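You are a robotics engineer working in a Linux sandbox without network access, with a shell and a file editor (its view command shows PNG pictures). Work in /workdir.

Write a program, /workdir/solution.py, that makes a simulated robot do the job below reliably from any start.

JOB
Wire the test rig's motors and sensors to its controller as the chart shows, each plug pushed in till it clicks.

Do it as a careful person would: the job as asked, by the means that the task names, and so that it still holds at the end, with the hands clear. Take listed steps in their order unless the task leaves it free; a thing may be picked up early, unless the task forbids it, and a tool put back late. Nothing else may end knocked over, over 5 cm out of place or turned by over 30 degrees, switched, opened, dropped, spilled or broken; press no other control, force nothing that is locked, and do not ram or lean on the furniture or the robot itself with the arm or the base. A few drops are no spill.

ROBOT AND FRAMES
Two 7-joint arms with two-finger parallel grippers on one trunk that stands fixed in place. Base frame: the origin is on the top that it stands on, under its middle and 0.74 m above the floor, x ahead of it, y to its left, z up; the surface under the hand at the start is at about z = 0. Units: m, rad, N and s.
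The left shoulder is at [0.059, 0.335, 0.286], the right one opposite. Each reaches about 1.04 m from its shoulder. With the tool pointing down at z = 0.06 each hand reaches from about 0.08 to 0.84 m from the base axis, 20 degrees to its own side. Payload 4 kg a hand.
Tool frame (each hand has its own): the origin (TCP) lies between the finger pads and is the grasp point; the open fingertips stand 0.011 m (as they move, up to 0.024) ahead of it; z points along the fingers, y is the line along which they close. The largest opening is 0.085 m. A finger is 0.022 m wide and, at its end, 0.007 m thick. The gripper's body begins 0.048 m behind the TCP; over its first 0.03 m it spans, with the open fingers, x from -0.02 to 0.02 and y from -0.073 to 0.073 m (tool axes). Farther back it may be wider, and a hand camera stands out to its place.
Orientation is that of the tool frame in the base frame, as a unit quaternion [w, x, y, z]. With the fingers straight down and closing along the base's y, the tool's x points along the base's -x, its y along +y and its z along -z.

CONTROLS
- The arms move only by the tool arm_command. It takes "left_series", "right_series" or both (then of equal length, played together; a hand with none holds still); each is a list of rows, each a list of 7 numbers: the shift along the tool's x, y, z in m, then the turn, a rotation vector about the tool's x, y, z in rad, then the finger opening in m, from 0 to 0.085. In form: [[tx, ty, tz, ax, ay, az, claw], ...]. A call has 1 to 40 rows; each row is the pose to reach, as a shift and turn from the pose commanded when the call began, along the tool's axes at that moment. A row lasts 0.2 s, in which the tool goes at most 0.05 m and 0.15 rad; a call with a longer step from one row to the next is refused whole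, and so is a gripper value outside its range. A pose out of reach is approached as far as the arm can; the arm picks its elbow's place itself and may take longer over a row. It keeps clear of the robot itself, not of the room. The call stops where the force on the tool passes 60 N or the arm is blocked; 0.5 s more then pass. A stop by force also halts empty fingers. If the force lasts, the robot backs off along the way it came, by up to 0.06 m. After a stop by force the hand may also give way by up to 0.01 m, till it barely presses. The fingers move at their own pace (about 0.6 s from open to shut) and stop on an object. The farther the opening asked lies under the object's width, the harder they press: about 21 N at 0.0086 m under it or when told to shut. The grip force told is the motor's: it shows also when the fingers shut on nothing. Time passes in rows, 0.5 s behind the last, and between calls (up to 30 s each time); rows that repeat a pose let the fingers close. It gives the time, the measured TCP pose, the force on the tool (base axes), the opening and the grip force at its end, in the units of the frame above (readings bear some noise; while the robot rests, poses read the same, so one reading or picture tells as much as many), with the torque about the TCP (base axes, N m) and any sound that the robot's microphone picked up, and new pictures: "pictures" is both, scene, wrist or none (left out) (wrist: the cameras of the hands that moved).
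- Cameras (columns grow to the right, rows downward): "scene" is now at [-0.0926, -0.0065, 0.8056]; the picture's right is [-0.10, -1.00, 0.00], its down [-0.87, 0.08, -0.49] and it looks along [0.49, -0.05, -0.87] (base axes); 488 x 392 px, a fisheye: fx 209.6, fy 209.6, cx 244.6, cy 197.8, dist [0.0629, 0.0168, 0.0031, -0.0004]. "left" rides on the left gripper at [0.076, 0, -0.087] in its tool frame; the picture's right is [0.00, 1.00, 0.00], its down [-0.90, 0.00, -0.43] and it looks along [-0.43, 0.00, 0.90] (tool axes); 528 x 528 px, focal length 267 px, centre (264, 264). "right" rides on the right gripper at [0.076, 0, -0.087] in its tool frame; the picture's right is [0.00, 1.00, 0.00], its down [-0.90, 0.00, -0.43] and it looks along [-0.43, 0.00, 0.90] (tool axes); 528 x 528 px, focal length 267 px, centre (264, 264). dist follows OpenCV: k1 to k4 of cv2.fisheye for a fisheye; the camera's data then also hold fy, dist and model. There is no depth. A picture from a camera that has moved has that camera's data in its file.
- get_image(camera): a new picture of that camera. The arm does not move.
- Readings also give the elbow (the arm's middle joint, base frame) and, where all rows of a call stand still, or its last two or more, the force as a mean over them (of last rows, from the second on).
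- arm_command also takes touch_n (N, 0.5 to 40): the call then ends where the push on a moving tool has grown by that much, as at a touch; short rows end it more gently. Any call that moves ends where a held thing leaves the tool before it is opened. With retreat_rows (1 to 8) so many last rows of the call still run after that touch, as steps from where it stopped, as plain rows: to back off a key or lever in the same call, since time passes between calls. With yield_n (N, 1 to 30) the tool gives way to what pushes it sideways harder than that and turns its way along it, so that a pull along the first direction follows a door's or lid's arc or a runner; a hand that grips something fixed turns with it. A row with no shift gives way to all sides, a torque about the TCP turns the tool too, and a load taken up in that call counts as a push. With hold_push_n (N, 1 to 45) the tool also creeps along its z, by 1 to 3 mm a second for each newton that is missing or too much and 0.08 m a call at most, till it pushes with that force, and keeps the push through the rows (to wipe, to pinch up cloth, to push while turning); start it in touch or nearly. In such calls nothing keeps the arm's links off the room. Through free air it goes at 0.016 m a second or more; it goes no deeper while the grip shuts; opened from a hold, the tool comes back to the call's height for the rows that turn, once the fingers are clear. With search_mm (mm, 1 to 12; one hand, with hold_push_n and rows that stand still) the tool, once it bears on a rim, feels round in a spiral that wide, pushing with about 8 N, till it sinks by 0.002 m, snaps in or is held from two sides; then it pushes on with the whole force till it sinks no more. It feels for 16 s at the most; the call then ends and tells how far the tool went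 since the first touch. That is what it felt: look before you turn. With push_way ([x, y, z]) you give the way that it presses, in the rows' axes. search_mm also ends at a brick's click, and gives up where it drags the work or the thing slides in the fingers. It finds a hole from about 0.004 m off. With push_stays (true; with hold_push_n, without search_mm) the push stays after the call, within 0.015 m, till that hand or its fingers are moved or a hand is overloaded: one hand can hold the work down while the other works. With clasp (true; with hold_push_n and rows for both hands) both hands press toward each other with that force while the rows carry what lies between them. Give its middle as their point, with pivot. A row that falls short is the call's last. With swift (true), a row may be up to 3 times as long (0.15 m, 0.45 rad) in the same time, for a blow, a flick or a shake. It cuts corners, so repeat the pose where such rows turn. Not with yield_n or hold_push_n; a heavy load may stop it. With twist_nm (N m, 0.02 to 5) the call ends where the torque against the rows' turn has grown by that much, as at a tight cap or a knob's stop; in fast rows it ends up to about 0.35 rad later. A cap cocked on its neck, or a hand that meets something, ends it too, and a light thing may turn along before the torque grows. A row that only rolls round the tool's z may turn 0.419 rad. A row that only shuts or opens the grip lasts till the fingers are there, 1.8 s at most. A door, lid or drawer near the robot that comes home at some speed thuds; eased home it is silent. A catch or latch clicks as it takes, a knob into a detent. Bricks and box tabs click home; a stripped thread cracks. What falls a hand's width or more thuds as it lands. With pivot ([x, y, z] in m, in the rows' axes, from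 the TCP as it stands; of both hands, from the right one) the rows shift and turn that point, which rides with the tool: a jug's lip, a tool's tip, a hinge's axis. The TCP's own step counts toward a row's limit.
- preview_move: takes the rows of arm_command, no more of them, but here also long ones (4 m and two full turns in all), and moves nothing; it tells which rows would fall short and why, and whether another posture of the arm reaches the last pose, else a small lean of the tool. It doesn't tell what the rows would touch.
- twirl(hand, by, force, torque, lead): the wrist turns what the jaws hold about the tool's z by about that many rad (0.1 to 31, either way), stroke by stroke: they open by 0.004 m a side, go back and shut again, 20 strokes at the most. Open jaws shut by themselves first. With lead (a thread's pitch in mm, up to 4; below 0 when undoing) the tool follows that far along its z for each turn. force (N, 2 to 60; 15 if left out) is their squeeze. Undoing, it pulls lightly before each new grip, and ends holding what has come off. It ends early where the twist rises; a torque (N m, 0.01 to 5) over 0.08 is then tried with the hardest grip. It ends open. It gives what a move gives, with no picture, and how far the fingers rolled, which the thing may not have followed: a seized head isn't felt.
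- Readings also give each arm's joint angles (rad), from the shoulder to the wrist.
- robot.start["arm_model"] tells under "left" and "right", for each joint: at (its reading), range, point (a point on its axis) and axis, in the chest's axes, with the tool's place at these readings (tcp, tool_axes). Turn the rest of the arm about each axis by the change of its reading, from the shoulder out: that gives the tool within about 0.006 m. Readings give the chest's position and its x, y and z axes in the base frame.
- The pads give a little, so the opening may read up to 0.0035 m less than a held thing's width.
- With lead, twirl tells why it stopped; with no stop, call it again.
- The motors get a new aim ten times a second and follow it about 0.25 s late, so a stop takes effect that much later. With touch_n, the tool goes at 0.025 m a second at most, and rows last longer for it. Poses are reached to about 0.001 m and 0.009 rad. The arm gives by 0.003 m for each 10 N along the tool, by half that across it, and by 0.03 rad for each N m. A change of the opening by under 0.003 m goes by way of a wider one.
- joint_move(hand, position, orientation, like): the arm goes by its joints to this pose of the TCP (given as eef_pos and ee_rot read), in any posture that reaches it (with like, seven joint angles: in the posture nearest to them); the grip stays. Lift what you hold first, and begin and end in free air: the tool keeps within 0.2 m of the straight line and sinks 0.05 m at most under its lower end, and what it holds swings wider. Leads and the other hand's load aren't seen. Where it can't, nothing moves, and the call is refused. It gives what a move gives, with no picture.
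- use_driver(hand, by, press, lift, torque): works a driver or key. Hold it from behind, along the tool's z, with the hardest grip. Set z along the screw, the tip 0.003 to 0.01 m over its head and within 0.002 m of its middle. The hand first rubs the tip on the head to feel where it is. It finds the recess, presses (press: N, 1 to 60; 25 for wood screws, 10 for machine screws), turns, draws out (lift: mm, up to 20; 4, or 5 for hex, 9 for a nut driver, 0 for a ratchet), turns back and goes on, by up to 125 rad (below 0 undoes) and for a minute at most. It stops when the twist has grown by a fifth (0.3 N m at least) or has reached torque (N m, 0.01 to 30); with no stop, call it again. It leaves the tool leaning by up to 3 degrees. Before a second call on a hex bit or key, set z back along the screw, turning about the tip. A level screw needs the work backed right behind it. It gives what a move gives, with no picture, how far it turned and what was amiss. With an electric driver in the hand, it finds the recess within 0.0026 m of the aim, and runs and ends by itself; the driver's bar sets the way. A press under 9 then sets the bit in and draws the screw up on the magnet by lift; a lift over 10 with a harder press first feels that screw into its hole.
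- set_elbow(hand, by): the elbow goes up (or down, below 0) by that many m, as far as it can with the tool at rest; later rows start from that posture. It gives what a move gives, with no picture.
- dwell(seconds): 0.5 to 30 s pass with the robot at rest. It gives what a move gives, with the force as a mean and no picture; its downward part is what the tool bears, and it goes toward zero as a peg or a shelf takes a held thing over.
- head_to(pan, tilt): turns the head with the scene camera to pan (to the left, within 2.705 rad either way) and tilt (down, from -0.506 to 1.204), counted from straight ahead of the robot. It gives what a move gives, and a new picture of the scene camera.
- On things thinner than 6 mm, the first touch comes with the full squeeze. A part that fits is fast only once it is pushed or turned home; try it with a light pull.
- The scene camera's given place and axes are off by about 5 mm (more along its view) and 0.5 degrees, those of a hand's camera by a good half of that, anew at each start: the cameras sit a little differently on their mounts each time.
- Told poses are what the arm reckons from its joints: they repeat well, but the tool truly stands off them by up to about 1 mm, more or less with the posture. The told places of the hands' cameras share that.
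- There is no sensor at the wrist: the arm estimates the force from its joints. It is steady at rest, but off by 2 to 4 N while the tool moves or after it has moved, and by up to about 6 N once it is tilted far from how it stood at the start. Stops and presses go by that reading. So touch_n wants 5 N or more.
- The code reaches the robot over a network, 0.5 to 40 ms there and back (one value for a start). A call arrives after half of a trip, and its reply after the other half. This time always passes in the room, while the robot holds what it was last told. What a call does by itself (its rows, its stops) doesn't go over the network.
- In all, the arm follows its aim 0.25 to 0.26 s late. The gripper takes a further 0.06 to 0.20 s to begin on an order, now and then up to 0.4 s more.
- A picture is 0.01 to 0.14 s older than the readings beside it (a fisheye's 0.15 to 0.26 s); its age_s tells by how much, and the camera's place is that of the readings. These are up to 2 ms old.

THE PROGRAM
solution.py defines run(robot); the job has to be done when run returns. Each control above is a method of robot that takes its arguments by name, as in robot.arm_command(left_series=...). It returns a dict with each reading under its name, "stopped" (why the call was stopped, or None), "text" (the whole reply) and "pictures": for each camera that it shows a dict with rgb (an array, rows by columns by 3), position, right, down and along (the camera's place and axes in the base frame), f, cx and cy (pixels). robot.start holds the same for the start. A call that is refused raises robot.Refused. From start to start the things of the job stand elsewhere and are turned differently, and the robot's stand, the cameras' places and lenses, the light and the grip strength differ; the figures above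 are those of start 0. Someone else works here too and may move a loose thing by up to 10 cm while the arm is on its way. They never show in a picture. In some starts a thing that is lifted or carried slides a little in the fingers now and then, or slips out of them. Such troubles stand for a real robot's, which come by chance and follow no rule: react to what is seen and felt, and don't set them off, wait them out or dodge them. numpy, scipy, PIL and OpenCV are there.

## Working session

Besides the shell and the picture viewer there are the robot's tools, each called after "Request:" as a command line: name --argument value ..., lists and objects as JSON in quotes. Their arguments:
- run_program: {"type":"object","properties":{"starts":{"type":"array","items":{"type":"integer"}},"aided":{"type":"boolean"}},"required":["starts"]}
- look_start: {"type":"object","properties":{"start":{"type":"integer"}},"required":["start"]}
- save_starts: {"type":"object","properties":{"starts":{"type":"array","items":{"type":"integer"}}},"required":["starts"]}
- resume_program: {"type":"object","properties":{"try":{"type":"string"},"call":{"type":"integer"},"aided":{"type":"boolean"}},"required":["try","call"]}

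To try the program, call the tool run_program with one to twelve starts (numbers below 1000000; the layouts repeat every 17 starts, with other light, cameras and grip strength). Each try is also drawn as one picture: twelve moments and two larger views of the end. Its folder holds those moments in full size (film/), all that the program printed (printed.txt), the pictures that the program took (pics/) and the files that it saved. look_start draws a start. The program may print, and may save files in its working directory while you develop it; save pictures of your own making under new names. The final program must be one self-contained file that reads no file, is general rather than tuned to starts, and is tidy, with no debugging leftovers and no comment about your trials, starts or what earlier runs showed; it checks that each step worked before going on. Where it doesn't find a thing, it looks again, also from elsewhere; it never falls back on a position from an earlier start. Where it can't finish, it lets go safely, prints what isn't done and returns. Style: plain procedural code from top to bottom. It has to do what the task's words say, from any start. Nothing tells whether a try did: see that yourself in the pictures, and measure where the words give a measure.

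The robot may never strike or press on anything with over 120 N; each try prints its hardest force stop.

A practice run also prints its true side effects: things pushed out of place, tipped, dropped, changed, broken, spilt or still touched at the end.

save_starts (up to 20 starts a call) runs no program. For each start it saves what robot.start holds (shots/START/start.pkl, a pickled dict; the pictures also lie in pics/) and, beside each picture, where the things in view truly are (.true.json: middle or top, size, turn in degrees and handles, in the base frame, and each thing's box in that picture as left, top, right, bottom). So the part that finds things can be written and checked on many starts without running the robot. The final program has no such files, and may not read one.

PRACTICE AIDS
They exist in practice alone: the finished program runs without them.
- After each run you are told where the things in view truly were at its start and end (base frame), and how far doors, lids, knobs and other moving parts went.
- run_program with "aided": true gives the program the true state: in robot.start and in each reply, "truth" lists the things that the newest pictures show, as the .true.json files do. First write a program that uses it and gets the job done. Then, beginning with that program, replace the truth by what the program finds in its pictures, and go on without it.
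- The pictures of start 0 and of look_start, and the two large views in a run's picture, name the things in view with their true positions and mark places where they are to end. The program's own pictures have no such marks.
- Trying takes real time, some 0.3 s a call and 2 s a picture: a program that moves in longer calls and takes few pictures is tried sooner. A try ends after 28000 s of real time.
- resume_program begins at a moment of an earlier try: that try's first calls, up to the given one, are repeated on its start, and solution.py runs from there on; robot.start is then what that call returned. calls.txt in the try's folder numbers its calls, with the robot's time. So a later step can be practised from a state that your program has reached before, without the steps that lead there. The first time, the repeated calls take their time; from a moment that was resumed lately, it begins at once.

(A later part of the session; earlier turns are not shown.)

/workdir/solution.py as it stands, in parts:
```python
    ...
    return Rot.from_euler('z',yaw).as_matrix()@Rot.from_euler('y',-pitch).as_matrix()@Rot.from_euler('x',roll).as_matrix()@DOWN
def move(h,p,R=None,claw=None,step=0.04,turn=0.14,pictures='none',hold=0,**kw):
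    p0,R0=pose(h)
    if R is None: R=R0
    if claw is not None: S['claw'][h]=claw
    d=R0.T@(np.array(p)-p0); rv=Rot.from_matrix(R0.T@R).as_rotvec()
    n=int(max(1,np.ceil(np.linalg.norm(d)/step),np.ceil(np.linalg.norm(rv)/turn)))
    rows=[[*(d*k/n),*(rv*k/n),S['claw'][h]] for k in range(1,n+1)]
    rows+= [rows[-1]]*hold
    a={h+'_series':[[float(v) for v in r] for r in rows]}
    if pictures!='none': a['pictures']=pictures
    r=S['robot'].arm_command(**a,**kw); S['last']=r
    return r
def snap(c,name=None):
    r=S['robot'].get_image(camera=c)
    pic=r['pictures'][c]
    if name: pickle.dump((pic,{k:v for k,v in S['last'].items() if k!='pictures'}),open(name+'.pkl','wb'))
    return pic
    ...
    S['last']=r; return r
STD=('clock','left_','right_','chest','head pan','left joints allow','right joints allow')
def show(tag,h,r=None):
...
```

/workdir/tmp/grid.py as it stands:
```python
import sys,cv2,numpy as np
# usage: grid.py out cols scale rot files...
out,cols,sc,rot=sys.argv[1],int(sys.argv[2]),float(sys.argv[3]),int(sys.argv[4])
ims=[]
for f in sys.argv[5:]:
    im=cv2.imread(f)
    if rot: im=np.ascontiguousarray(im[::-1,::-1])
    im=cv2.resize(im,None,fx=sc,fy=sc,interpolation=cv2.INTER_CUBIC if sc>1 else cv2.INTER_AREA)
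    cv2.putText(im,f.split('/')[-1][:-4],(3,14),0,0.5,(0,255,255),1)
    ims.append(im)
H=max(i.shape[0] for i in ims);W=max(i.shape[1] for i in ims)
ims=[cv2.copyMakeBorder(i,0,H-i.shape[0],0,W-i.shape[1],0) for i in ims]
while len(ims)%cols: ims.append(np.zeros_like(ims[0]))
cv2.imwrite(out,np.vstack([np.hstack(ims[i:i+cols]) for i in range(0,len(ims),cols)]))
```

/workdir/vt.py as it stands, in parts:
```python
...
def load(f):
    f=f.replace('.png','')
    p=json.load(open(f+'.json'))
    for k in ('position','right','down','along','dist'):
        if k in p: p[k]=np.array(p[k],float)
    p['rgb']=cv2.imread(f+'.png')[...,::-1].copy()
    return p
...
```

```bash
cd /workdir; python - <<'E'
import pickle,json,numpy as np,glob
np.set_printoptions(precision=3,suppress=True,linewidth=220)
for s in range(17):
    st=pickle.load(open(f'shots/{s}/start.pkl','rb'))
    T={}
    for f in glob.glob(f'shots/{s}/pics/*.true.json'):
        for t in json.load(open(f))['things']: T[(t['name'],tuple(t['centre']))]=t
    rig=([t for t in T.values() if t['name']=='test rig']+[dict(centre=0,foot_top_z=[0])])[0]
    P=[t for t in T.values() if t['name']=='lead plug']
    C=np.array([t['centre'] for t in P])
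    ch=([t for t in T.values() if t['name']=='wiring chart']+[dict(centre=[0,0])])[0]
    print(s,np.array(st['left_eef_pos']),np.array(st['right_eef_pos']),'rig',rig['centre'],rig['foot_top_z'][0],'ch',ch['centre'][:2],len(P),'x',C[:,0].min(),C[:,0].max(),'y',C[:,1].min(),C[:,1].max(),'z',np.sort(C[:,2])[-2:],sorted(set(t['tilt'] for t in P)))
E
python tmp/grid.py tmp/a.png 6 0.62 0 $(for s in $(seq 0 16); do echo shots/$s/pics/000_scene.png; done)
```

```text
0 [0.431 0.16  0.355] [ 0.49  -0.237  0.294] rig [0.401, -0.029, 0.043] 0.0 ch [0.582, -0.005] 9 x 0.088 0.291 y -0.334 0.253 z [0.007 0.007] [90]
1 [0.433 0.154 0.265] [ 0.503 -0.205  0.267] rig [0.448, 0.024, 0.043] 0.0 ch [0, 0] 10 x 0.186 0.354 y -0.259 0.274 z [0.007 0.007] [88, 90]
2 [0.411 0.206 0.336] [ 0.369 -0.07   0.336] rig [0.448, 0.001, 0.045] 0.0 ch [0, 0] 10 x 0.182 0.428 y -0.298 0.366 z [0.007 0.007] [90, 92]
3 [0.375 0.266 0.34 ] [ 0.365 -0.092  0.354] rig [0.436, 0.014, 0.043] 0.0 ch [0, 0] 10 x 0.129 0.352 y -0.212 0.386 z [0.007 0.007] [88, 90]
4 [0.457 0.415 0.327] [ 0.374 -0.041  0.354] rig [0.393, 0.102, 0.043] 0.0 ch [0.582, 0.056] 8 x 0.145 0.304 y -0.164 0.369 z [0.007 0.007] [90]
5 [0.441 0.319 0.342] [ 0.447 -0.11   0.28 ] rig [0.452, 0.042, 0.043] 0.0 ch [0, 0] 10 x 0.172 0.356 y -0.234 0.377 z [0.007 0.007] [90]
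6 [0.355 0.125 0.367] [ 0.483 -0.248  0.304] rig [0.447, -0.011, 0.043] 0.0 ch [0.63, -0.086] 9 x 0.174 0.342 y -0.294 0.283 z [0.007 0.007] [90]
7 [0.46  0.001 0.374] [ 0.444 -0.407  0.367] rig [0.391, -0.095, 0.043] 0.0 ch [0.582, -0.175] 8 x 0.079 0.294 y -0.403 0.21 z [0.007 0.007] [90]
8 [0.436 0.145 0.298] [ 0.366 -0.279  0.368] rig [0.436, -0.05, 0.043] 0.0 ch [0, 0] 10 x 0.196 0.347 y -0.333 0.228 z [0.007 0.007] [90]
9 [0.433 0.155 0.273] [ 0.429 -0.164  0.295] rig [0.459, 0.004, 0.043] 0.0 ch [0, 0] 10 x 0.175 0.362 y -0.3 0.301 z [0.007 0.007] [90]
10 [ 0.459 -0.028  0.373] [ 0.487 -0.395  0.268] rig 0 0 ch [0.59, -0.074] 10 x 0.117 0.329 y -0.402 0.24 z [0.007 0.007] [90]
11 [0.36  0.11  0.368] [ 0.481 -0.251  0.268] rig [0.454, -0.064, 0.043] 0.0 ch [0.638, -0.058] 9 x 0.196 0.36 y -0.335 0.245 z [0.007 0.007] [90]
12 [0.411 0.439 0.267] [ 0.377 -0.003  0.358] rig 0 0 ch [0, 0] 10 x 0.137 0.414 y -0.239 0.439 z [0.007 0.007] [90]
13 [0.432 0.159 0.28 ] [ 0.431 -0.16   0.363] rig [0.455, 0.023, 0.043] 0.0 ch [0, 0] 10 x 0.156 0.35 y -0.258 0.311 z [0.007 0.007] [88, 90]
14 [0.449 0.102 0.308] [ 0.484 -0.247  0.316] rig [0.464, 0.003, 0.043] 0.0 ch [0, 0] 10 x 0.129 0.372 y -0.383 0.261 z [0.007 0.007] [89, 90]
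15 [0.378 0.262 0.323] [ 0.367 -0.078  0.373] rig [0.456, 0.08, 0.043] 0.0 ch [0, 0] 10 x 0.189 0.35 y -0.276 0.36 z [0.007 0.007] [90]
16 [0.482 0.252 0.264] [ 0.481 -0.253  0.266] rig [0.448, -0.022, 0.043] 0.0 ch [0.638, -0.022] 7 x 0.157 0.352 y -0.286 0.294 z [0.007 0.007] [88, 90]
```

View /workdir/tmp/a.png

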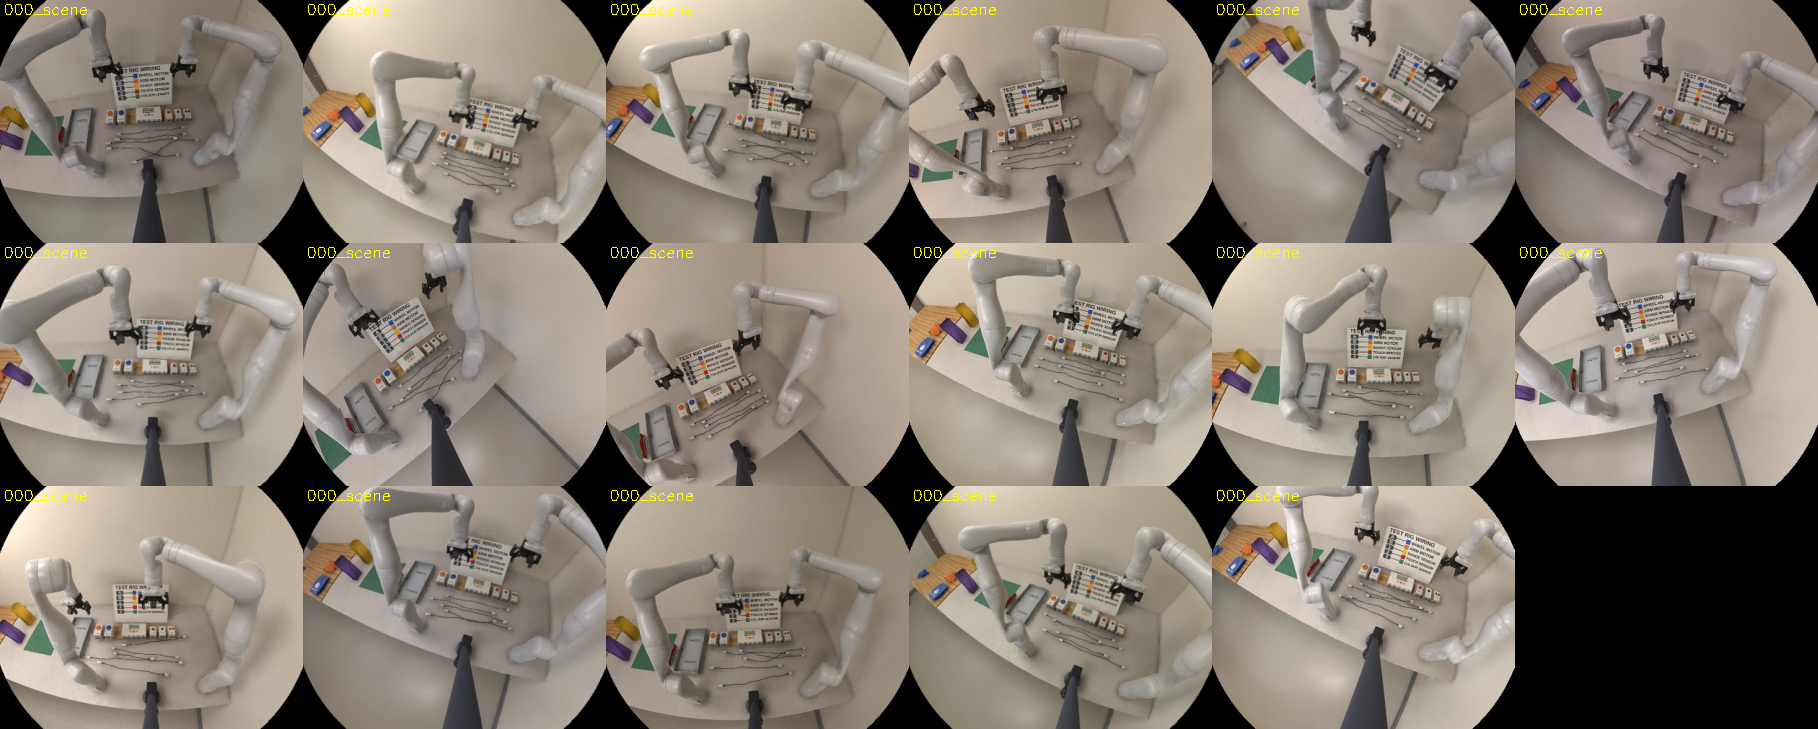

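```bash
cd /workdir; df -h . | tail -1; mkdir -p src; cat > src/a_motion.py <<'E'
"""Wire a test rig's motors and sensors to its controller as the chart behind it shows."""
import cv2
import numpy as np
from scipy.ndimage import map_coordinates, maximum_filter, median_filter
from scipy.optimize import linear_sum_assignment
from scipy.sparse import csr_matrix
from scipy.sparse.csgraph import dijkstra
from scipy.spatial.transform import Rotation

HANDS = ("left", "right")
SIDE = {"left": 1.0, "right": -1.0}
OTHER = {"left": "right", "right": "left"}
UP = np.array([0.0, 0.0, 1.0])

# The hand, in m.
OPEN = 0.085
TIP = 0.0245
WRIST = 0.3095
CAMERA = np.array([0.076, 0.0, -0.087])

state = {}


# ---------------------------------------------------------------- moving

def heading(yaw):
    return np.array([np.cos(yaw), np.sin(yaw), 0.0])


def leftward(yaw):
    return heading(yaw + np.pi / 2)


def wrap(angle):
    return (angle + np.pi) % (2 * np.pi) - np.pi


def tool(yaw=0.0, pitch=0.0, roll=0.0):
    """Tool axes: fingers down, camera behind them as seen along yaw, tips swung ahead by pitch."""
    return Rotation.from_euler("ZYX", [yaw, -pitch, roll]).as_matrix() @ np.diag([-1.0, 1.0, -1.0])


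def pose(hand):
    w, x, y, z = state["last"][hand + "_ee_rot"]
    return np.array(state["last"][hand + "_eef_pos"], float), Rotation.from_quat([x, y, z, w]).as_matrix()


def gap(hand):
    return state["last"][hand + "_finger_gap"]


def row(hand, start, position, axes):
    shift = start[1].T @ (position - start[0])
    turn = Rotation.from_matrix(start[1].T @ axes).as_rotvec()
    return [float(v) for v in (*shift, *turn, state["grip"][hand])]


def move(hand, waypoints, step=0.04, grip=None, rest=0, **options):
    """Go through (position, axes) waypoints by step m a row. Tell whether nothing stopped the hand."""
    if grip is not None:
        state["grip"][hand] = grip
    path, (p0, r0) = [], pose(hand)
    for p1, r1 in waypoints:
        turn = Rotation.from_matrix(r0.T @ r1).as_rotvec()
        n = int(np.ceil(max(1, np.linalg.norm(p1 - p0) / step, np.linalg.norm(turn) / min(0.13, 5 * step))))
        for t in np.arange(1, n + 1) / n:
            path.append((p0 + t * (p1 - p0), r0 @ Rotation.from_rotvec(t * turn).as_matrix()))
        p0, r0 = np.asarray(p1, float), r1
    path += path[-1:] * rest
    for first in range(0, len(path), 40):
        start = pose(hand)
        if first and np.linalg.norm(start[0] - path[first - 1][0]) > 0.008:
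            return False
        rows = [row(hand, start, p, r) for p, r in path[first:first + 40]]
        state["last"] = state["robot"].arm_command(**{hand + "_series": rows}, **options)
        if state["last"]["stopped"]:
            return False
    return np.linalg.norm(pose(hand)[0] - p0) < 0.008


def settle(hand, position, axes, tolerance=0.0004):
    """Work off what friction in the joints has left of a move."""
    for _ in range(3):
        p, r = pose(hand)
        if np.linalg.norm(position - p) < tolerance and Rotation.from_matrix(r.T @ axes).magnitude() < 0.012:
            return
        move(hand, [(position, axes)], step=0.01)


def set_grip(hand, opening):
    move(hand, [pose(hand)], grip=opening)


def swing(hand, position, axes, like):
    x, y, z, w = Rotation.from_matrix(axes).as_quat()
    state["last"] = state["robot"].joint_move(hand=hand, position=[float(v) for v in position],
                                              orientation=[float(v) for v in (w, x, y, z)], like=like)

E
cat > src/dev.py <<'E'

# ======================= development harness (not part of the final program)
import pickle as _pk, time as _tm, traceback as _tb, sys as _sys
_REC = []
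_LOG = []
def _strip(r):
    o = {k: v for k, v in r.items() if k != 'pictures'}
    o['pictures'] = {c: {k: v for k, v in p.items() if k != 'rgb'} for c, p in (r.get('pictures') or {}).items()}
    return o
class _Proxy:
    def __init__(s, robot):
        s._r = robot; s.start = robot.start; s.Refused = robot.Refused
        _REC.append(('start', {}, _strip(robot.start)))
    def __getattr__(s, name):
        f = getattr(s._r, name)
        def call(**kw):
            try: r = f(**kw)
            except s._r.Refused as e:
                _REC.append((name, kw, {'refused': str(e)})); _LOG.append('#%d REFUSED %s %s' % (len(_REC) - 1, name, e)); raise
            _REC.append((name, kw, _strip(r)))
            std = ('clock', 'left_', 'right_', 'chest', 'head pan', 'left joints allow', 'right joints allow', 'picture', 'truth')
            ex = [l for l in r['text'].split('\n') if l and not l.startswith(std)]
            if name != 'get_image' and (ex or r.get('stopped')): _LOG.append('#%d %s stopped=%s | %s' % (len(_REC) - 1, name, r.get('stopped'), ' | '.join(ex)[:300]))
            return r
        return call
def _fmt(v):
    if isinstance(v, np.ndarray): return np.array2string(v, precision=4, suppress_small=True, max_line_width=400).replace('\n', '') if v.size < 10 else 'arr%s' % (v.shape,)
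    if isinstance(v, (float, np.floating)): return '%.4f' % v
    if isinstance(v, dict): return 'pic' if 'rgb' in v else '{' + ' '.join('%s:%s' % (k, _fmt(x)) for k, x in v.items()) + '}'
    if isinstance(v, (list, tuple)): return '[' + ', '.join(_fmt(x) for x in v[:12]) + ']'
    return str(v)
def log(*a):
    _LOG.append('#%d t%.0f ' % (len(_REC) - 1, state.get('last', {}).get('clock', 0)) + ' '.join(_fmt(x) for x in a))
def _watch(name):
    f = globals()[name]
    def g(*a, **k):
        r = f(*a, **k); log(name, _fmt(list(a))[:160], '->', _fmt(r)[:700]); return r
    globals()[name] = g
for _n in globals().get('_WATCH', ()):
    if _n in globals(): _watch(_n)
_run = run
def run(robot):
    t0 = _tm.time()
    try: _run(_Proxy(robot))
    except Exception:
        _LOG.append(_tb.format_exc()); print(_tb.format_exc()[-600:])
    log('real time', _tm.time() - t0, 'cpu', _tm.process_time())
    _pk.dump(_REC, open('rec.pkl', 'wb')); open('log.txt', 'w').write('\n'.join(_LOG) + '\n')
E
cat > tmp/survey.py <<'E'
def shot(h,tag):
    r=state['robot'].get_image(camera=h); log('shot',tag,h,pose(h)[0],'el',np.array(state['last'][h+'_elbow']),'q',np.array(state['last'][h+'_joint angles'])); return r
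def park(h):
    move(h,[(np.array([0.55,0.24*SIDE[h],0.58]),tool(0,0.7))]); log('park',h,'el',np.array(state['last'][h+'_elbow']),'q',np.array(state['last'][h+'_joint angles']))
def run(robot):
    state.update(robot=robot,last=robot.start,grip=dict(left=OPEN,right=OPEN))
    order=sorted(HANDS,key=lambda h:-SIDE[h]*pose(h)[0][1])
    for h in order: move(h,[(np.array([0.42,0.22*SIDE[h],0.42]),tool())])
    swing('left',[0.45,0.25,0.42],tool(),[-0.3,0.3,-0.8,1.3,-2.9,-1.6,-0.4]); park('left')
    swing('right',[0.42,-0.15,0.42],tool(),[0.2,0.3,-0.8,1.3,-2.9,-1.6,-0.8]); park('right')
    h='right'
    move(h,[(np.array([0.24,0.0,0.40]),tool())],rest=2); r=shot(h,'first')
    rig=[t for t in r['truth'] if t['name']=='test rig']
    cx,cy=rig[0]['centre'][:2] if rig else (0.42,0.0); f=cx-0.059
    move(h,[(np.array([0.50,cy,0.36]),tool(0,0.3))],rest=2); shot(h,'chart')
    move(h,[(np.array([f-0.05,cy+0.12,0.2]),tool(0,0.35)),(np.array([f-0.05,cy+0.12,0.13]),tool(0,0.35))],rest=2); shot(h,'rig')
    move(h,[(np.array([f-0.05,cy-0.0,0.13]),tool(0,0.35))],rest=2); shot(h,'rig')
    move(h,[(np.array([f-0.05,max(cy-0.12,-0.12),0.13]),tool(0,0.35))],rest=2); shot(h,'rig')
    move(h,[(np.array([0.25,0.0,0.30]),tool(0,-0.4))],rest=2); shot(h,'mast')
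    for h in ('right','left'):
        move(h,[(np.array([f-0.135,cy,0.35]),tool())],rest=2,grip=OPEN); r=shot(h,'over')
        P=[t for t in r['truth'] if t['name']=='lead plug' and -SIDE[h]*(t['centre'][1]-cy)>0 and t['centre'][0]>0.13 and abs(t['centre'][1])<0.29 and t['centre'][0]<f-0.04]
        for t in P[:3]:
            yaw=wrap(np.radians(t['yaw']+90)); c=np.array([*t['centre'][:2],0.0])
            R=tool(yaw,0.08); p=c-0.004*heading(yaw)+UP*0.075
            move(h,[(pose(h)[0]*[1,1,0]+UP*max(0.14,pose(h)[0][2]),pose(h)[1]),(p+UP*0.06,R),(p,R)],grip=0.023,rest=2); shot(h,'hover')
        move(h,[(pose(h)[0]+UP*0.1,pose(h)[1]),(np.array([0.3,0,0.35]),tool())],grip=OPEN)
        park(h)
E
cat src/a_motion.py tmp/survey.py src/dev.py > solution.py; python -c "import solution"
```

```text
/dev/vda        252G  1.5G   80G   2% /
```

Request:
run_program --starts '[0,1,3,5,7,10,12,15]' --aided true

```text
start 0: the program ran to its end; ended at 90 s after 38 calls; force stops 0; side effects: none; picture: runs/006_start0/film.png
truly, at the start (base frame, m): black lead middle [0.16, -0.123, 0.003]; lead plug middle [0.088, 0.084, 0.007], turned 16.0 degrees; lead plug middle [0.186, -0.334, 0.007], turned 171.0 degrees; black lead middle [0.15, 0.028, 0.004]; lead plug middle [0.184, 0.243, 0.007], turned 2.0 degrees; lead plug middle [0.102, -0.185, 0.007], turned 178.0 degrees; black lead middle [0.217, 0.031, 0.003]; lead plug middle [0.22, 0.253, 0.007], turned -1.0 degrees; lead plug middle [0.216, -0.19, 0.007], turned -180.0 degrees; black lead middle [0.242, -0.035, 0.003]; lead plug middle [0.244, 0.187, 0.007], turned -1.0 degrees; black lead middle [0.286, -0.038, 0.003]; lead plug middle [0.281, 0.184, 0.007], turned 1.0 degrees; lead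 plug middle [0.291, -0.259, 0.007], turned -179.0 degrees; wiring chart middle [0.582, -0.005, 0.133], turned -88.0 degrees; test rig middle [0.401, -0.029, 0.043], turned -92.0 degrees
truly, at the end (base frame, m): black lead middle [0.16, -0.123, 0.003]; lead plug middle [0.088, 0.084, 0.007], turned 16.0 degrees; lead plug middle [0.186, -0.334, 0.007], turned 171.0 degrees; black lead middle [0.15, 0.028, 0.004]; lead plug middle [0.184, 0.243, 0.007], turned 2.0 degrees; lead plug middle [0.102, -0.185, 0.007], turned 178.0 degrees; black lead middle [0.217, 0.031, 0.003]; lead plug middle [0.22, 0.253, 0.007], turned -1.0 degrees; lead plug middle [0.216, -0.19, 0.007], turned -180.0 degrees; black lead middle [0.242, -0.035, 0.003]; lead plug middle [0.24, -0.256, 0.007], turned 179.0 degrees; black lead middle [0.286, -0.038, 0.003]; lead plug middle [0.291, -0.259, 0.007], turned -179.0 degrees

start 1: the program ran to its end; ended at 93 s after 38 calls; force stops 0; side effects: none; picture: runs/006_start1/film.png
truly, at the start (base frame, m): black lead middle [0.208, -0.042, 0.003]; lead plug middle [0.206, 0.177, 0.007], turned -5.0 degrees; lead plug middle [0.244, -0.259, 0.007], turned -170.0 degrees; black lead middle [0.23, 0.054, 0.004]; lead plug middle [0.244, 0.274, 0.007], turned 0.0 degrees; lead plug middle [0.186, -0.162, 0.007], turned 161.0 degrees; black lead middle [0.274, -0.02, 0.003]; lead plug middle [0.274, 0.202, 0.007], turned 0.0 degrees; lead plug middle [0.274, -0.241, 0.007], turned -180.0 degrees; black lead middle [0.31, 0.02, 0.003]; lead plug middle [0.31, 0.242, 0.007], turned 0.0 degrees; lead plug middle [0.31, -0.201, 0.007], turned -180.0 degrees; black lead middle [0.351, 0.017, 0.003]; lead plug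 middle [0.347, 0.238, 0.007], turned 1.0 degrees; lead plug middle [0.354, -0.205, 0.007], turned -179.0 degrees; test rig middle [0.448, 0.024, 0.043], turned -91.0 degrees
truly, at the end (base frame, m): black lead middle [0.208, -0.042, 0.003]; lead plug middle [0.206, 0.177, 0.007], turned -5.0 degrees; lead plug middle [0.244, -0.259, 0.007], turned -170.0 degrees; black lead middle [0.23, 0.054, 0.004]; lead plug middle [0.244, 0.274, 0.007], turned 0.0 degrees; lead plug middle [0.186, -0.162, 0.007], turned 161.0 degrees; black lead middle [0.274, -0.02, 0.003]; lead plug middle [0.274, 0.202, 0.007], turned 0.0 degrees; lead plug middle [0.274, -0.241, 0.007], turned -180.0 degrees; black lead middle [0.31, 0.02, 0.003]; lead plug middle [0.31, -0.201, 0.007], turned -180.0 degrees; black lead middle [0.351, 0.017, 0.003]; lead plug middle [0.354, -0.205, 0.007], turned -179.0 degrees

start 3: the program ran to its end; ended at 87 s after 36 calls; force stops 0; side effects: none; picture: runs/006_start3/film.png
truly, at the start (base frame, m): black lead middle [0.166, 0.038, 0.003]; lead plug middle [0.202, 0.256, 0.007], turned -9.0 degrees; lead plug middle [0.129, -0.181, 0.007], turned 171.0 degrees; black lead middle [0.233, 0.103, 0.003]; lead plug middle [0.243, 0.324, 0.007], turned -3.0 degrees; lead plug middle [0.223, -0.119, 0.007], turned 177.0 degrees; black lead middle [0.269, 0.052, 0.003]; lead plug middle [0.277, 0.273, 0.007], turned -2.0 degrees; lead plug middle [0.261, -0.169, 0.007], turned 178.0 degrees; black lead middle [0.333, 0.166, 0.004]; lead plug middle [0.352, 0.386, 0.007], turned -5.0 degrees; lead plug middle [0.316, -0.054, 0.007], turned 175.0 degrees; black lead middle [0.333, 0.009, 0.004]; lead plug middle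 [0.344, 0.228, 0.007], turned -7.0 degrees; lead plug middle [0.32, -0.212, 0.007], turned 175.0 degrees; test rig middle [0.436, 0.014, 0.043], turned -89.0 degrees
truly, at the end (base frame, m): black lead middle [0.166, 0.038, 0.003]; lead plug middle [0.202, 0.256, 0.007], turned -9.0 degrees; lead plug middle [0.129, -0.181, 0.007], turned 171.0 degrees; black lead middle [0.233, 0.103, 0.003]; lead plug middle [0.243, 0.324, 0.007], turned -3.0 degrees; lead plug middle [0.223, -0.119, 0.007], turned 177.0 degrees; black lead middle [0.269, 0.052, 0.003]; lead plug middle [0.277, 0.273, 0.007], turned -2.0 degrees; lead plug middle [0.261, -0.169, 0.007], turned 178.0 degrees; black lead middle [0.333, 0.166, 0.004]; lead plug middle [0.352, 0.386, 0.007], turned -5.0 degrees; lead plug middle [0.316, -0.054, 0.007], turned 175.0 degrees; black lead middle [0.333, 0.009, 0.004]; lead plug middle [0.344, 0.228, 0.007], turned -7.0 degrees; lead plug middle [0.32, -0.212, 0.007], turned 175.0 degrees

start 5: the program ran to its end; ended at 84 s after 36 calls; force stops 0; side effects: none; picture: runs/006_start5/film.png
truly, at the start (base frame, m): black lead middle [0.194, 0.157, 0.003]; lead plug middle [0.216, 0.377, 0.007], turned -6.0 degrees; lead plug middle [0.172, -0.064, 0.007], turned 174.0 degrees; black lead middle [0.257, 0.148, 0.003]; lead plug middle [0.271, 0.37, 0.007], turned -4.0 degrees; lead plug middle [0.244, -0.073, 0.007], turned 177.0 degrees; black lead middle [0.26, 0.046, 0.003]; lead plug middle [0.275, 0.267, 0.007], turned -4.0 degrees; lead plug middle [0.244, -0.175, 0.007], turned 176.0 degrees; black lead middle [0.317, -0.013, 0.003]; lead plug middle [0.319, 0.209, 0.007], turned -1.0 degrees; lead plug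 middle [0.314, -0.234, 0.007], turned 179.0 degrees; black lead middle [0.347, 0.07, 0.003]; lead plug middle [0.356, 0.292, 0.007], turned -2.0 degrees; lead plug middle [0.337, -0.151, 0.007], turned 178.0 degrees; test rig middle [0.452, 0.042, 0.043], turned -89.0 degrees
truly, at the end (base frame, m): black lead middle [0.194, 0.157, 0.003]; lead plug middle [0.172, -0.064, 0.007], turned 174.0 degrees; black lead middle [0.257, 0.148, 0.003]; lead plug middle [0.244, -0.073, 0.007], turned 177.0 degrees; black lead middle [0.26, 0.046, 0.003]; lead plug middle [0.244, -0.175, 0.007], turned 176.0 degrees; black lead middle [0.317, -0.013, 0.003]; lead plug middle [0.314, -0.234, 0.007], turned 179.0 degrees; black lead middle [0.347, 0.07, 0.003]; lead plug middle [0.337, -0.151, 0.007], turned 178.0 degrees

start 7: the program ran to its end; ended at 77 s after 32 calls; force stops 0; side effects: none; picture: runs/006_start7/film.png
truly, at the start (base frame, m): black lead middle [0.122, -0.147, 0.003]; lead plug middle [0.079, 0.068, 0.007], turned 6.0 degrees; black lead middle [0.162, -0.004, 0.004]; lead plug middle [0.216, 0.21, 0.007], turned -14.0 degrees; black lead middle [0.219, -0.183, 0.004]; lead plug middle [0.235, 0.037, 0.007], turned -2.0 degrees; lead plug middle [0.214, -0.403, 0.007], turned 178.0 degrees; black lead middle [0.219, -0.097, 0.003]; lead plug middle [0.21, 0.123, 0.007], turned 2.0 degrees; lead plug middle [0.24, -0.317, 0.007], turned -177.0 degrees; black lead middle [0.291, -0.147, 0.003]; lead plug middle [0.294, 0.074, 0.007], turned -1.0 degrees; lead plug middle [0.289, -0.369, 0.007], turned 179.0 degrees; test rig middle [0.391, -0.095, 0.043], turned -90.0 degrees; wiring chart middle [0.582, -0.175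, 0.133], turned -90.0 degrees
truly, at the end (base frame, m): black lead middle [0.122, -0.147, 0.003]; lead plug middle [0.079, 0.068, 0.007], turned 6.0 degrees; lead plug middle [0.169, -0.362, 0.007], turned -171.0 degrees; black lead middle [0.162, -0.004, 0.004]; lead plug middle [0.216, 0.21, 0.007], turned -14.0 degrees; lead plug middle [0.094, -0.215, 0.007], turned 157.0 degrees; black lead middle [0.219, -0.183, 0.004]; lead plug middle [0.235, 0.037, 0.007], turned -2.0 degrees; lead plug middle [0.214, -0.403, 0.007], turned 178.0 degrees; black lead middle [0.219, -0.097, 0.003]; lead plug middle [0.21, 0.123, 0.007], turned 2.0 degrees; lead plug middle [0.24, -0.317, 0.007], turned -177.0 degrees; black lead middle [0.291, -0.147, 0.003]; lead plug middle [0.294, 0.074, 0.007], turned -1.0 degrees; lead plug middle [0.289, -0.369, 0.007], turned 179.0 degrees

start 10: the program ran to its end; ended at 84 s after 34 calls; force stops 0; side effects: none; picture: runs/006_start10/film.png
truly, at the start (base frame, m): black lead middle [0.127, -0.02, 0.003]; lead plug middle [0.137, 0.201, 0.007], turned -3.0 degrees; lead plug middle [0.117, -0.242, 0.007], turned 177.0 degrees; black lead middle [0.231, 0.022, 0.003]; lead plug middle [0.266, 0.24, 0.007], turned -8.0 degrees; lead plug middle [0.194, -0.194, 0.007], turned 177.0 degrees; black lead middle [0.297, -0.183, 0.004]; lead plug middle [0.329, 0.035, 0.007], turned -7.0 degrees; lead plug middle [0.277, -0.402, 0.007], turned -178.0 degrees; black lead middle [0.229, -0.096, 0.003]; lead plug middle [0.268, 0.122, 0.007], turned -10.0 degrees; lead plug middle [0.186, -0.313, 0.007], turned 167.0 degrees; black lead middle [0.296, -0.077, 0.003]; lead plug middle [0.296, 0.143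, 0.007], turned -8.0 degrees; lead plug middle [0.298, -0.298, 0.007], turned 173.0 degrees; wiring chart middle [0.59, -0.074, 0.133], turned -91.0 degrees
truly, at the end (base frame, m): black lead middle [0.127, -0.02, 0.003]; lead plug middle [0.137, 0.201, 0.007], turned -3.0 degrees; lead plug middle [0.117, -0.242, 0.007], turned 177.0 degrees; black lead middle [0.231, 0.022, 0.003]; lead plug middle [0.194, -0.194, 0.007], turned 177.0 degrees; black lead middle [0.297, -0.183, 0.004]; lead plug middle [0.277, -0.402, 0.007], turned -178.0 degrees; black lead middle [0.229, -0.096, 0.003]; lead plug middle [0.186, -0.313, 0.007], turned 167.0 degrees; black lead middle [0.296, -0.077, 0.003]; lead plug middle [0.298, -0.298, 0.007], turned 173.0 degrees

start 12: the program ran to its end; ended at 4 s after 3 calls; force stops 0; side effects: none; picture: runs/006_start12/film.png
truly, at the start (base frame, m): black lead middle [0.169, 0.128, 0.003]; lead plug middle [0.2, 0.347, 0.007], turned -8.0 degrees; lead plug middle [0.137, -0.092, 0.007], turned 172.0 degrees; black lead middle [0.236, 0.218, 0.003]; lead plug middle [0.228, 0.439, 0.007], turned 2.0 degrees; lead plug middle [0.246, -0.004, 0.007], turned -177.0 degrees; black lead middle [0.246, 0.033, 0.003]; lead plug middle [0.273, 0.253, 0.007], turned -7.0 degrees; lead plug middle [0.219, -0.187, 0.007], turned 173.0 degrees; black lead middle [0.284, 0.054, 0.003]; lead plug middle [0.312, 0.274, 0.007], turned -7.0 degrees; lead plug middle [0.256, -0.166, 0.007], turned 173.0 degrees; black lead middle [0.377, -0.02, 0.003]; lead plug middle [0.34, 0.198, 0.007], turned 10.0 degrees; lead plug middle [0.414, -0.239, 0.007], turned -170.0 degrees; cleaning caddy middle [0.38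, 0.585, 0.023], turned -90.0 degrees
truly, at the end (base frame, m): black lead middle [0.169, 0.128, 0.003]; lead plug middle [0.2, 0.347, 0.007], turned -8.0 degrees; lead plug middle [0.137, -0.092, 0.007], turned 172.0 degrees; black lead middle [0.236, 0.218, 0.003]; lead plug middle [0.228, 0.439, 0.007], turned 2.0 degrees; lead plug middle [0.246, -0.004, 0.007], turned -177.0 degrees; black lead middle [0.246, 0.033, 0.003]; lead plug middle [0.273, 0.253, 0.007], turned -7.0 degrees; lead plug middle [0.219, -0.187, 0.007], turned 173.0 degrees; black lead middle [0.284, 0.054, 0.003]; lead plug middle [0.312, 0.274, 0.007], turned -7.0 degrees; lead plug middle [0.256, -0.166, 0.007], turned 173.0 degrees; black lead middle [0.377, -0.02, 0.003]; lead plug middle [0.34, 0.198, 0.007], turned 10.0 degrees; lead plug middle [0.414, -0.239, 0.007], turned -170.0 degrees; test rig middle [0.448, 0.132, 0.043], turned -88.0 degrees
~~~~~~~~~~~~~~~~~~~~~~^^^^^^^^^^^^^^^^^^^^^^^^^^^^^^^^^^^^^^^^^^^^^^^^^^
                                              orientation=[float(v) for v in (w, x, y, z)], like=like)
                                              ^^^^^^^^^^^^^^^^^^^^^^^^^^^^^^^^^^^^^^^^^^^^^^^^^^^^^^^^
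  File "solution.py", line 143, in call
    try: r = f(**kw)
             ~^^^^^^
           ~~~~~~~~~~~~^^
Refused: it found no way there; nothing moved

start 15: the program ran to its end; ended at 89 s after 38 calls; force stops 0; side effects: none; picture: runs/006_start15/film.png
truly, at the start (base frame, m): black lead middle [0.203, -0.055, 0.003]; lead plug middle [0.211, 0.166, 0.007], turned 0.0 degrees; lead plug middle [0.189, -0.276, 0.007], turned 176.0 degrees; black lead middle [0.227, 0.077, 0.003]; lead plug middle [0.229, 0.299, 0.007], turned -1.0 degrees; lead plug middle [0.223, -0.144, 0.007], turned 179.0 degrees; black lead middle [0.279, -0.011, 0.003]; lead plug middle [0.252, 0.209, 0.007], turned 7.0 degrees; lead plug middle [0.305, -0.231, 0.007], turned -173.0 degrees; black lead middle [0.326, 0.14, 0.003]; lead plug middle [0.349, 0.36, 0.007], turned -6.0 degrees; lead plug middle [0.302, -0.08, 0.007], turned 174.0 degrees; black lead middle [0.341, 0.052, 0.003]; lead plug middle [0.328, 0.273, 0.007], turned 7.0 degrees; lead plug middle [0.35, -0.169, 0.007], turned -177.0 degrees; test rig middle [0.456, 0.08, 0.043], turned -92.0 degrees
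truly, at the end (base frame, m): black lead middle [0.203, -0.055, 0.003]; lead plug middle [0.211, 0.166, 0.007], turned 0.0 degrees; lead plug middle [0.189, -0.276, 0.007], turned 176.0 degrees; black lead middle [0.227, 0.077, 0.003]; lead plug middle [0.223, -0.144, 0.007], turned 179.0 degrees; black lead middle [0.279, -0.011, 0.003]; lead plug middle [0.305, -0.231, 0.007], turned -173.0 degrees; black lead middle [0.326, 0.14, 0.003]; lead plug middle [0.302, -0.08, 0.007], turned 174.0 degrees; black lead middle [0.341, 0.052, 0.003]; lead plug middle [0.35, -0.169, 0.007], turned -177.0 degrees
```

```bash
cd /workdir; cat runs/006_start12/log.txt | grep -v '^ ' | cut -c1-250; cat runs/006_start7/log.txt | cut -c1-230; for s in 0 1 3 5 10 15; do grep -v -E 'shot|park' runs/006_start$s/log.txt | cut -c1-200; done; python tmp/grid.py tmp/a.png 4 0.9 1 $(ls runs/006_start10/pics/*t.png | tail -n +3 | head -12)
```

```text
#3 REFUSED joint_move it found no way there; nothing moved
Traceback (most recent call last):
Refused: it found no way there; nothing moved

#3 t4 real time 6.6026 cpu 0.7373
#4 t22 park left el [0.0749 0.344  0.7059] q [-0.386  0.056 -0.742  1.171 -2.871 -1.265 -0.333]
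#6 t36 park right el [ 0.078  -0.3401  0.7061] q [-0.195  0.054 -0.534  1.157 -2.897 -1.279 -0.314]
#8 t40 shot first right [0.2413 0.0013 0.3985] el [ 0.1489 -0.3     0.696 ] q [ 0.407  0.237 -0.874  1.382 -2.955 -1.602 -1.269]
#10 t42 shot chart right [ 0.5007 -0.0937  0.3579] el [ 0.201  -0.3271  0.682 ] q [ 0.073  0.351 -0.754  1.408 -2.679 -1.276 -0.859]
#12 t45 shot rig right [0.2813 0.025  0.1307] el [ 0.2071 -0.1871  0.6529] q [ 0.805  0.518 -0.616  2.023 -2.222 -0.834 -2.037]
#14 t46 shot rig right [ 0.2823 -0.0948  0.1301] el [ 0.1699 -0.2631  0.6869] q [ 0.597  0.319 -0.621  2.347 -2.173 -0.625 -2.011]
#16 t48 shot rig right [ 0.282  -0.1197  0.1306] el [ 0.1569 -0.2788  0.692 ] q [ 0.546  0.272 -0.611  2.41  -2.166 -0.574 -1.981]
#18 t50 shot mast right [0.25   0.0009 0.2997] el [ 0.3152 -0.3067  0.6199] q [ 0.127  0.667 -1.246  1.475 -2.896 -1.529 -1.353]
#20 t52 shot over right [ 0.1974 -0.0955  0.3495] el [ 0.154  -0.406   0.6891] q [-0.562  0.302 -1.927  1.785 -2.859 -1.468 -1.412]
#22 t56 shot hover right [0.2144 0.2058 0.0753] el [ 0.3351 -0.0858  0.4911] q [ 0.75   1.075 -1.1    1.484 -2.089 -1.141 -0.702]
#24 t59 shot hover right [0.2351 0.0326 0.0758] el [ 0.3828 -0.225   0.535 ] q [ 0.342  0.953 -1.234  2.019 -2.011 -0.988 -0.606]
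#26 t62 shot hover right [0.2094 0.1196 0.0749] el [ 0.366  -0.1459  0.51  ] q [ 0.567  1.025 -1.194  1.785 -2.032 -1.075 -0.541]
#28 t68 park right el [ 0.097 -0.38   0.702] q [-0.777  0.162 -1.323  1.15  -2.669 -1.321 -0.454]
#30 t72 shot over left [ 0.197  -0.0964  0.3519] el [0.218  0.2181 0.659 ] q [ 0.66   0.492 -1.014  1.297 -2.735 -1.567 -1.62 ]
#32 t77 park left el [0.079  0.351  0.7061] q [-0.534  0.077 -0.927  1.162 -2.834 -1.276 -0.354]
#32 t77 real time 120.3977 cpu 0.8292
#38 t90 real time 134.4274 cpu 1.0006
#38 t93 real time 131.5591 cpu 0.9661
#36 t87 real time 124.0420 cpu 0.7914
#36 t84 real time 131.6369 cpu 0.9535
#34 t84 real time 127.4549 cpu 0.9254
#38 t89 real time 127.2876 cpu 0.8901
```

View /workdir/tmp/a.png

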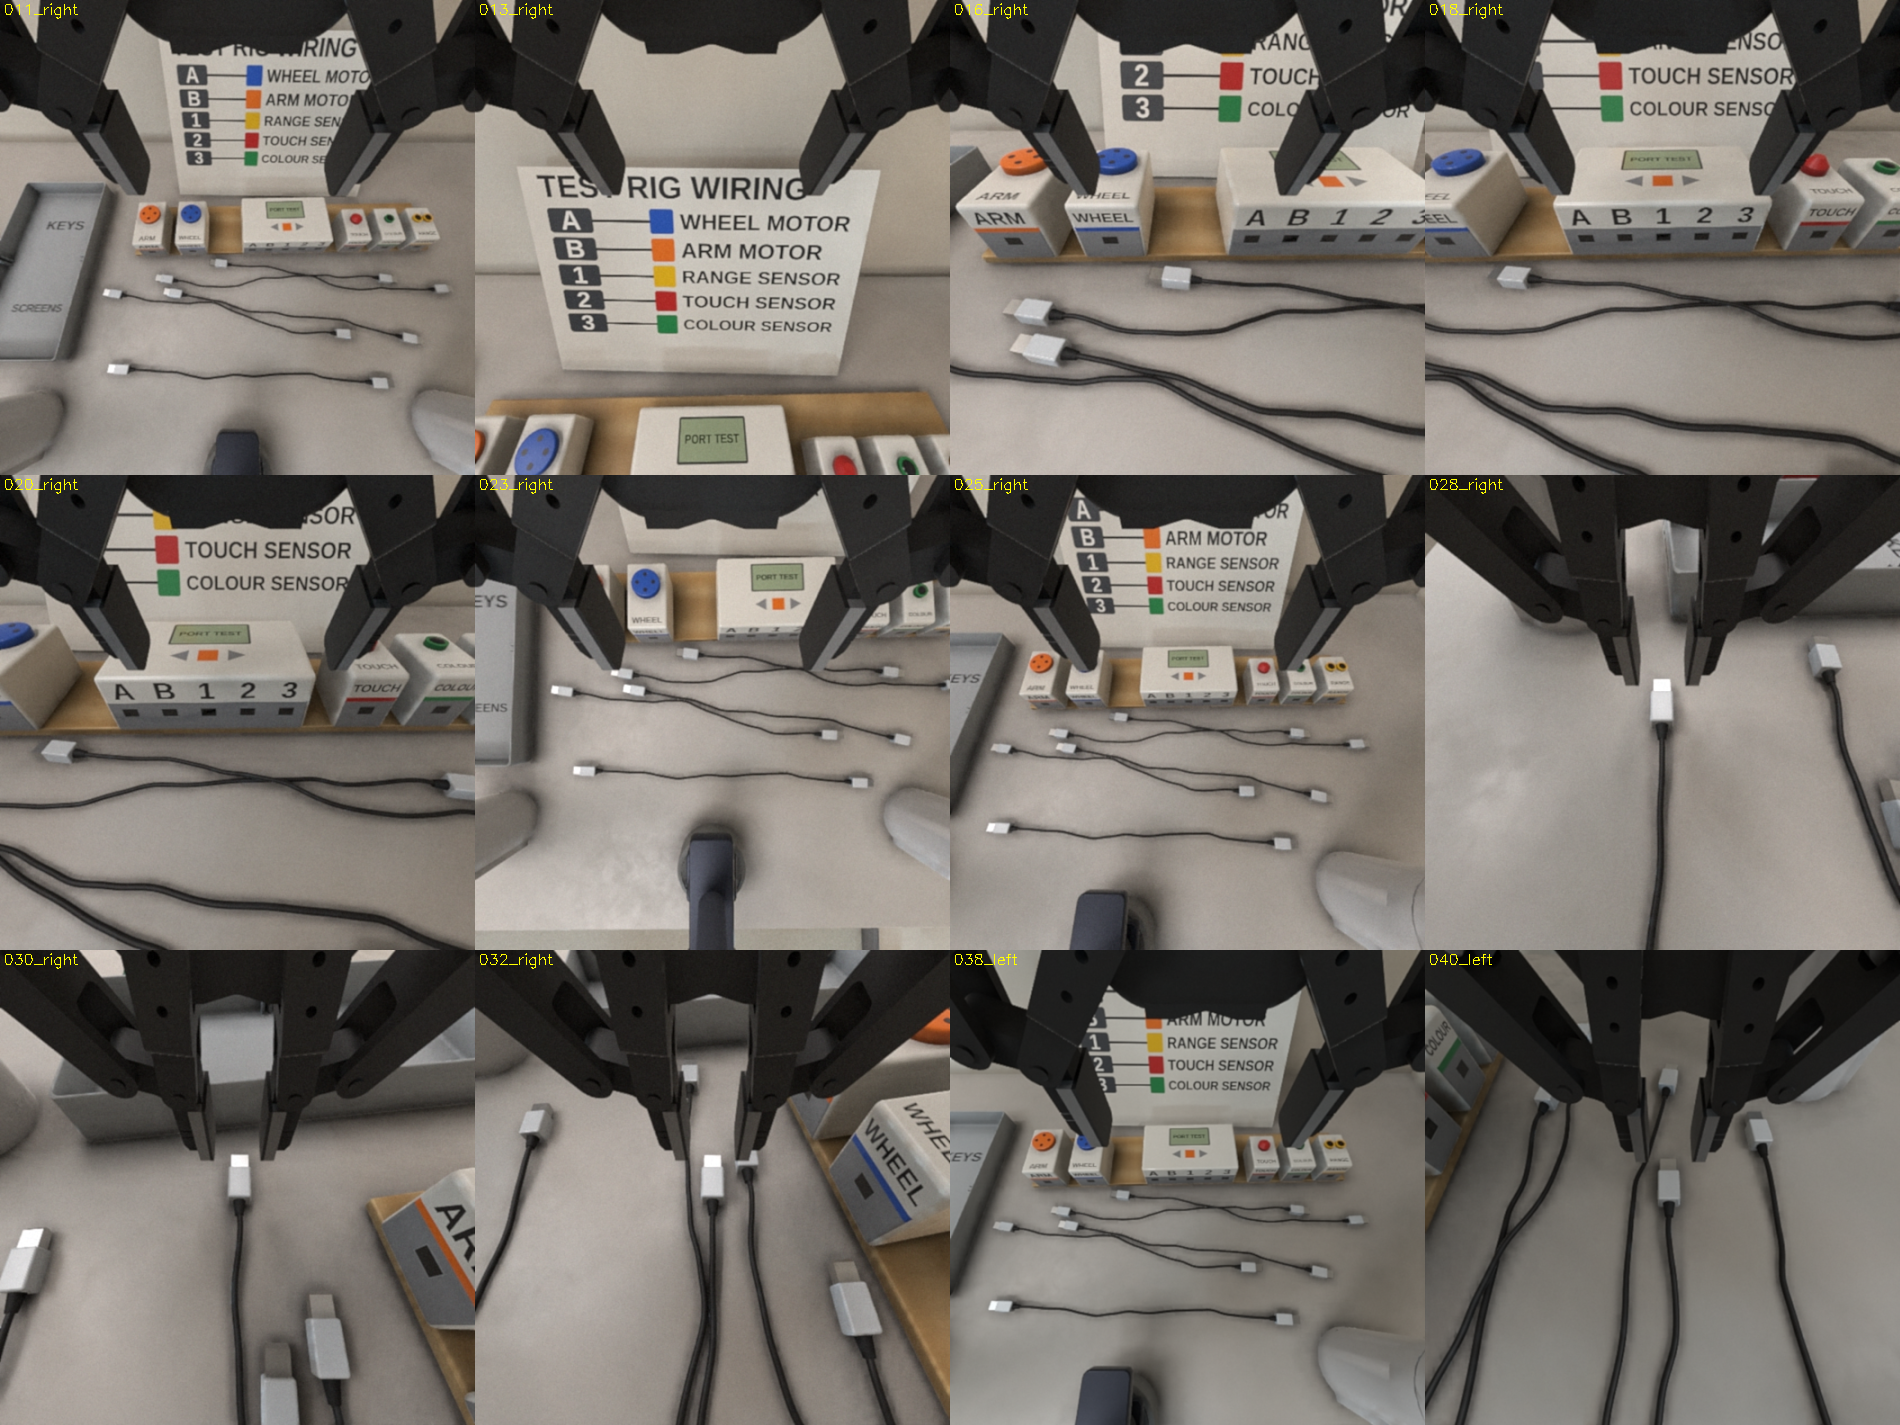

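```bash
cd /workdir; cat > rec.py <<'E'
import pickle,glob,cv2,numpy as np,json,re
from scipy.spatial.transform import Rotation
np.set_printoptions(precision=4,suppress=True,linewidth=220)
def load(run,rgb=True):
    d=glob.glob(f'/workdir/runs/{run}')[0]
    R=pickle.load(open(d+'/rec.pkl','rb'))
    files={c:sorted(glob.glob(f'{d}/pics/*_{c}.png'),key=lambda f:int(f.split('/')[-1].split('_')[0])) for c in ('left','right','scene')}
    n=dict(left=0,right=0,scene=0)
    for name,kw,r in R:
        for c,p in r.get('pictures',{}).items():
            p['file']=files[c][n[c]]; n[c]+=1
            if rgb: p['rgb']=cv2.imread(p['file'])[...,::-1].copy()
    return R
def shots(run):
    """(index, hand, picture, last reading, truth)"""
    out=[];last=None
    for i,(name,kw,r) in enumerate(load(run)):
        if 'left_eef_pos' in r: last=r
        for c,p in r.get('pictures',{}).items():
            if c!='scene': out.append((i,c,p,last,r.get('truth')))
    return out
def pose(r,h):
    w,x,y,z=r[h+'_ee_rot']; return np.array(r[h+'_eef_pos']),Rotation.from_quat([x,y,z,w]).as_matrix()
def save(f,im):
    im=np.clip(im,0,255).astype(np.uint8); cv2.imwrite(f,im[...,::-1] if im.ndim==3 else im)
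E
python - <<'E'
from rec import *
R=load('006_start10')
print([ (k) for k in R[8][2].keys()]); print(R[8][2]['text'][:300])
for i,h,p,r,t in shots('006_start10'):
    e,Q=pose(r,h)
    print(i,h,Q.T@(p['position']-e),(p['position']-e-Q@[0.076,0,-0.087]),Q.T@p['along'],Q.T@p['right'],p['f'],p['cx'])
R=load('006_start12');print(R[2][2]['left_joint angles'],R[2][2]['right_joint angles'],R[2][2]['left_eef_pos'])
print(R[0][2]['arm_model']['left']['range'])
E
```

```text
['stopped', 'text', 'taken', 'truth', 'pictures']
taken
0 right [ 0.0751  0.0008 -0.0868] [ 0.0009  0.0008 -0.0002] [-0.429   0.0003  0.9034] [0.002  1.     0.0006] 267.0 264.0
0 left [ 0.0754  0.     -0.087 ] [0.0006 0.     0.    ] [-0.4296 -0.0011  0.9029] [0.0002 1.     0.0013] 267.0 264.0
8 right [ 0.0756  0.0006 -0.0866] [ 0.0004  0.0006 -0.0004] [-0.4297  0.0008  0.903 ] [ 0.0011  1.     -0.0004] 267.0 264.0
10 right [ 0.0757  0.0008 -0.0868] [ 0.0004  0.0009 -0.0001] [-0.4287  0.0002  0.9035] [0.0007 1.     0.0002] 267.0 264.0
12 right [ 0.0757  0.0005 -0.0866] [ 0.0004  0.0005 -0.0003] [-0.4294  0.0024  0.9031] [ 0.001   1.     -0.0022] 267.0 264.0
14 right [ 0.0755  0.0005 -0.0864] [ 0.0007  0.0005 -0.0004] [-0.4294  0.0004  0.9032] [0.0012 1.     0.0001] 267.0 264.0
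16 right [ 0.0756  0.0006 -0.0865] [ 0.0005  0.0006 -0.0003] [-0.4289  0.0014  0.9033] [ 0.0009  1.     -0.0011] 267.0 264.0
18 right [ 0.0759  0.0007 -0.0871] [0.0002 0.0007 0.    ] [-0.4298  0.0005  0.9028] [ 0.0012  1.     -0.0001] 267.0 264.0
20 right [ 0.076   0.0007 -0.0868] [-0.      0.0007 -0.0002] [-0.43   -0.0005  0.9027] [0.0024 1.     0.0016] 267.0 264.0
22 right [ 0.0758 -0.0009 -0.0868] [ 0.0009  0.0002 -0.0002] [-0.4311  0.0019  0.9024] [ 0.0009  1.0001 -0.0017] 267.0 264.0
24 right [ 0.0756 -0.0005 -0.0869] [ 0.0005  0.0003 -0.0001] [-0.4303  0.0024  0.9026] [ 0.0005  1.     -0.0024] 267.0 264.0
26 right [ 0.0756 -0.0006 -0.0866] [ 0.0007  0.0003 -0.0004] [-0.4296  0.0013  0.903 ] [-0.0003  1.     -0.0014] 267.0 264.0
30 left [ 0.0755 -0.     -0.0875] [ 0.0005 -0.      0.0005] [-0.4295  0.0005  0.903 ] [0.0018 1.     0.0005] 267.0 264.0
32 left [ 0.0764  0.0008 -0.0871] [0.0008 0.0003 0.0001] [-0.4315  0.0011  0.9022] [ 0.0018  1.0001 -0.0004] 267.0 264.0
[1.281, 0.319, 1.421, 1.36, -0.319, 1.724, -3.06] [0.396, 0.147, 0.129, 1.335, -0.021, 1.66, 2.869] [0.4201, 0.2198, 0.4204]
[[-3.05433, 3.05433], [-2.19911, 2.19911], [-3.05433, 3.05433], [0.03491, 2.53073], [-3.05433, 3.05433], [-2.04204, 2.04204], [-3.05433, 3.05433]]
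```

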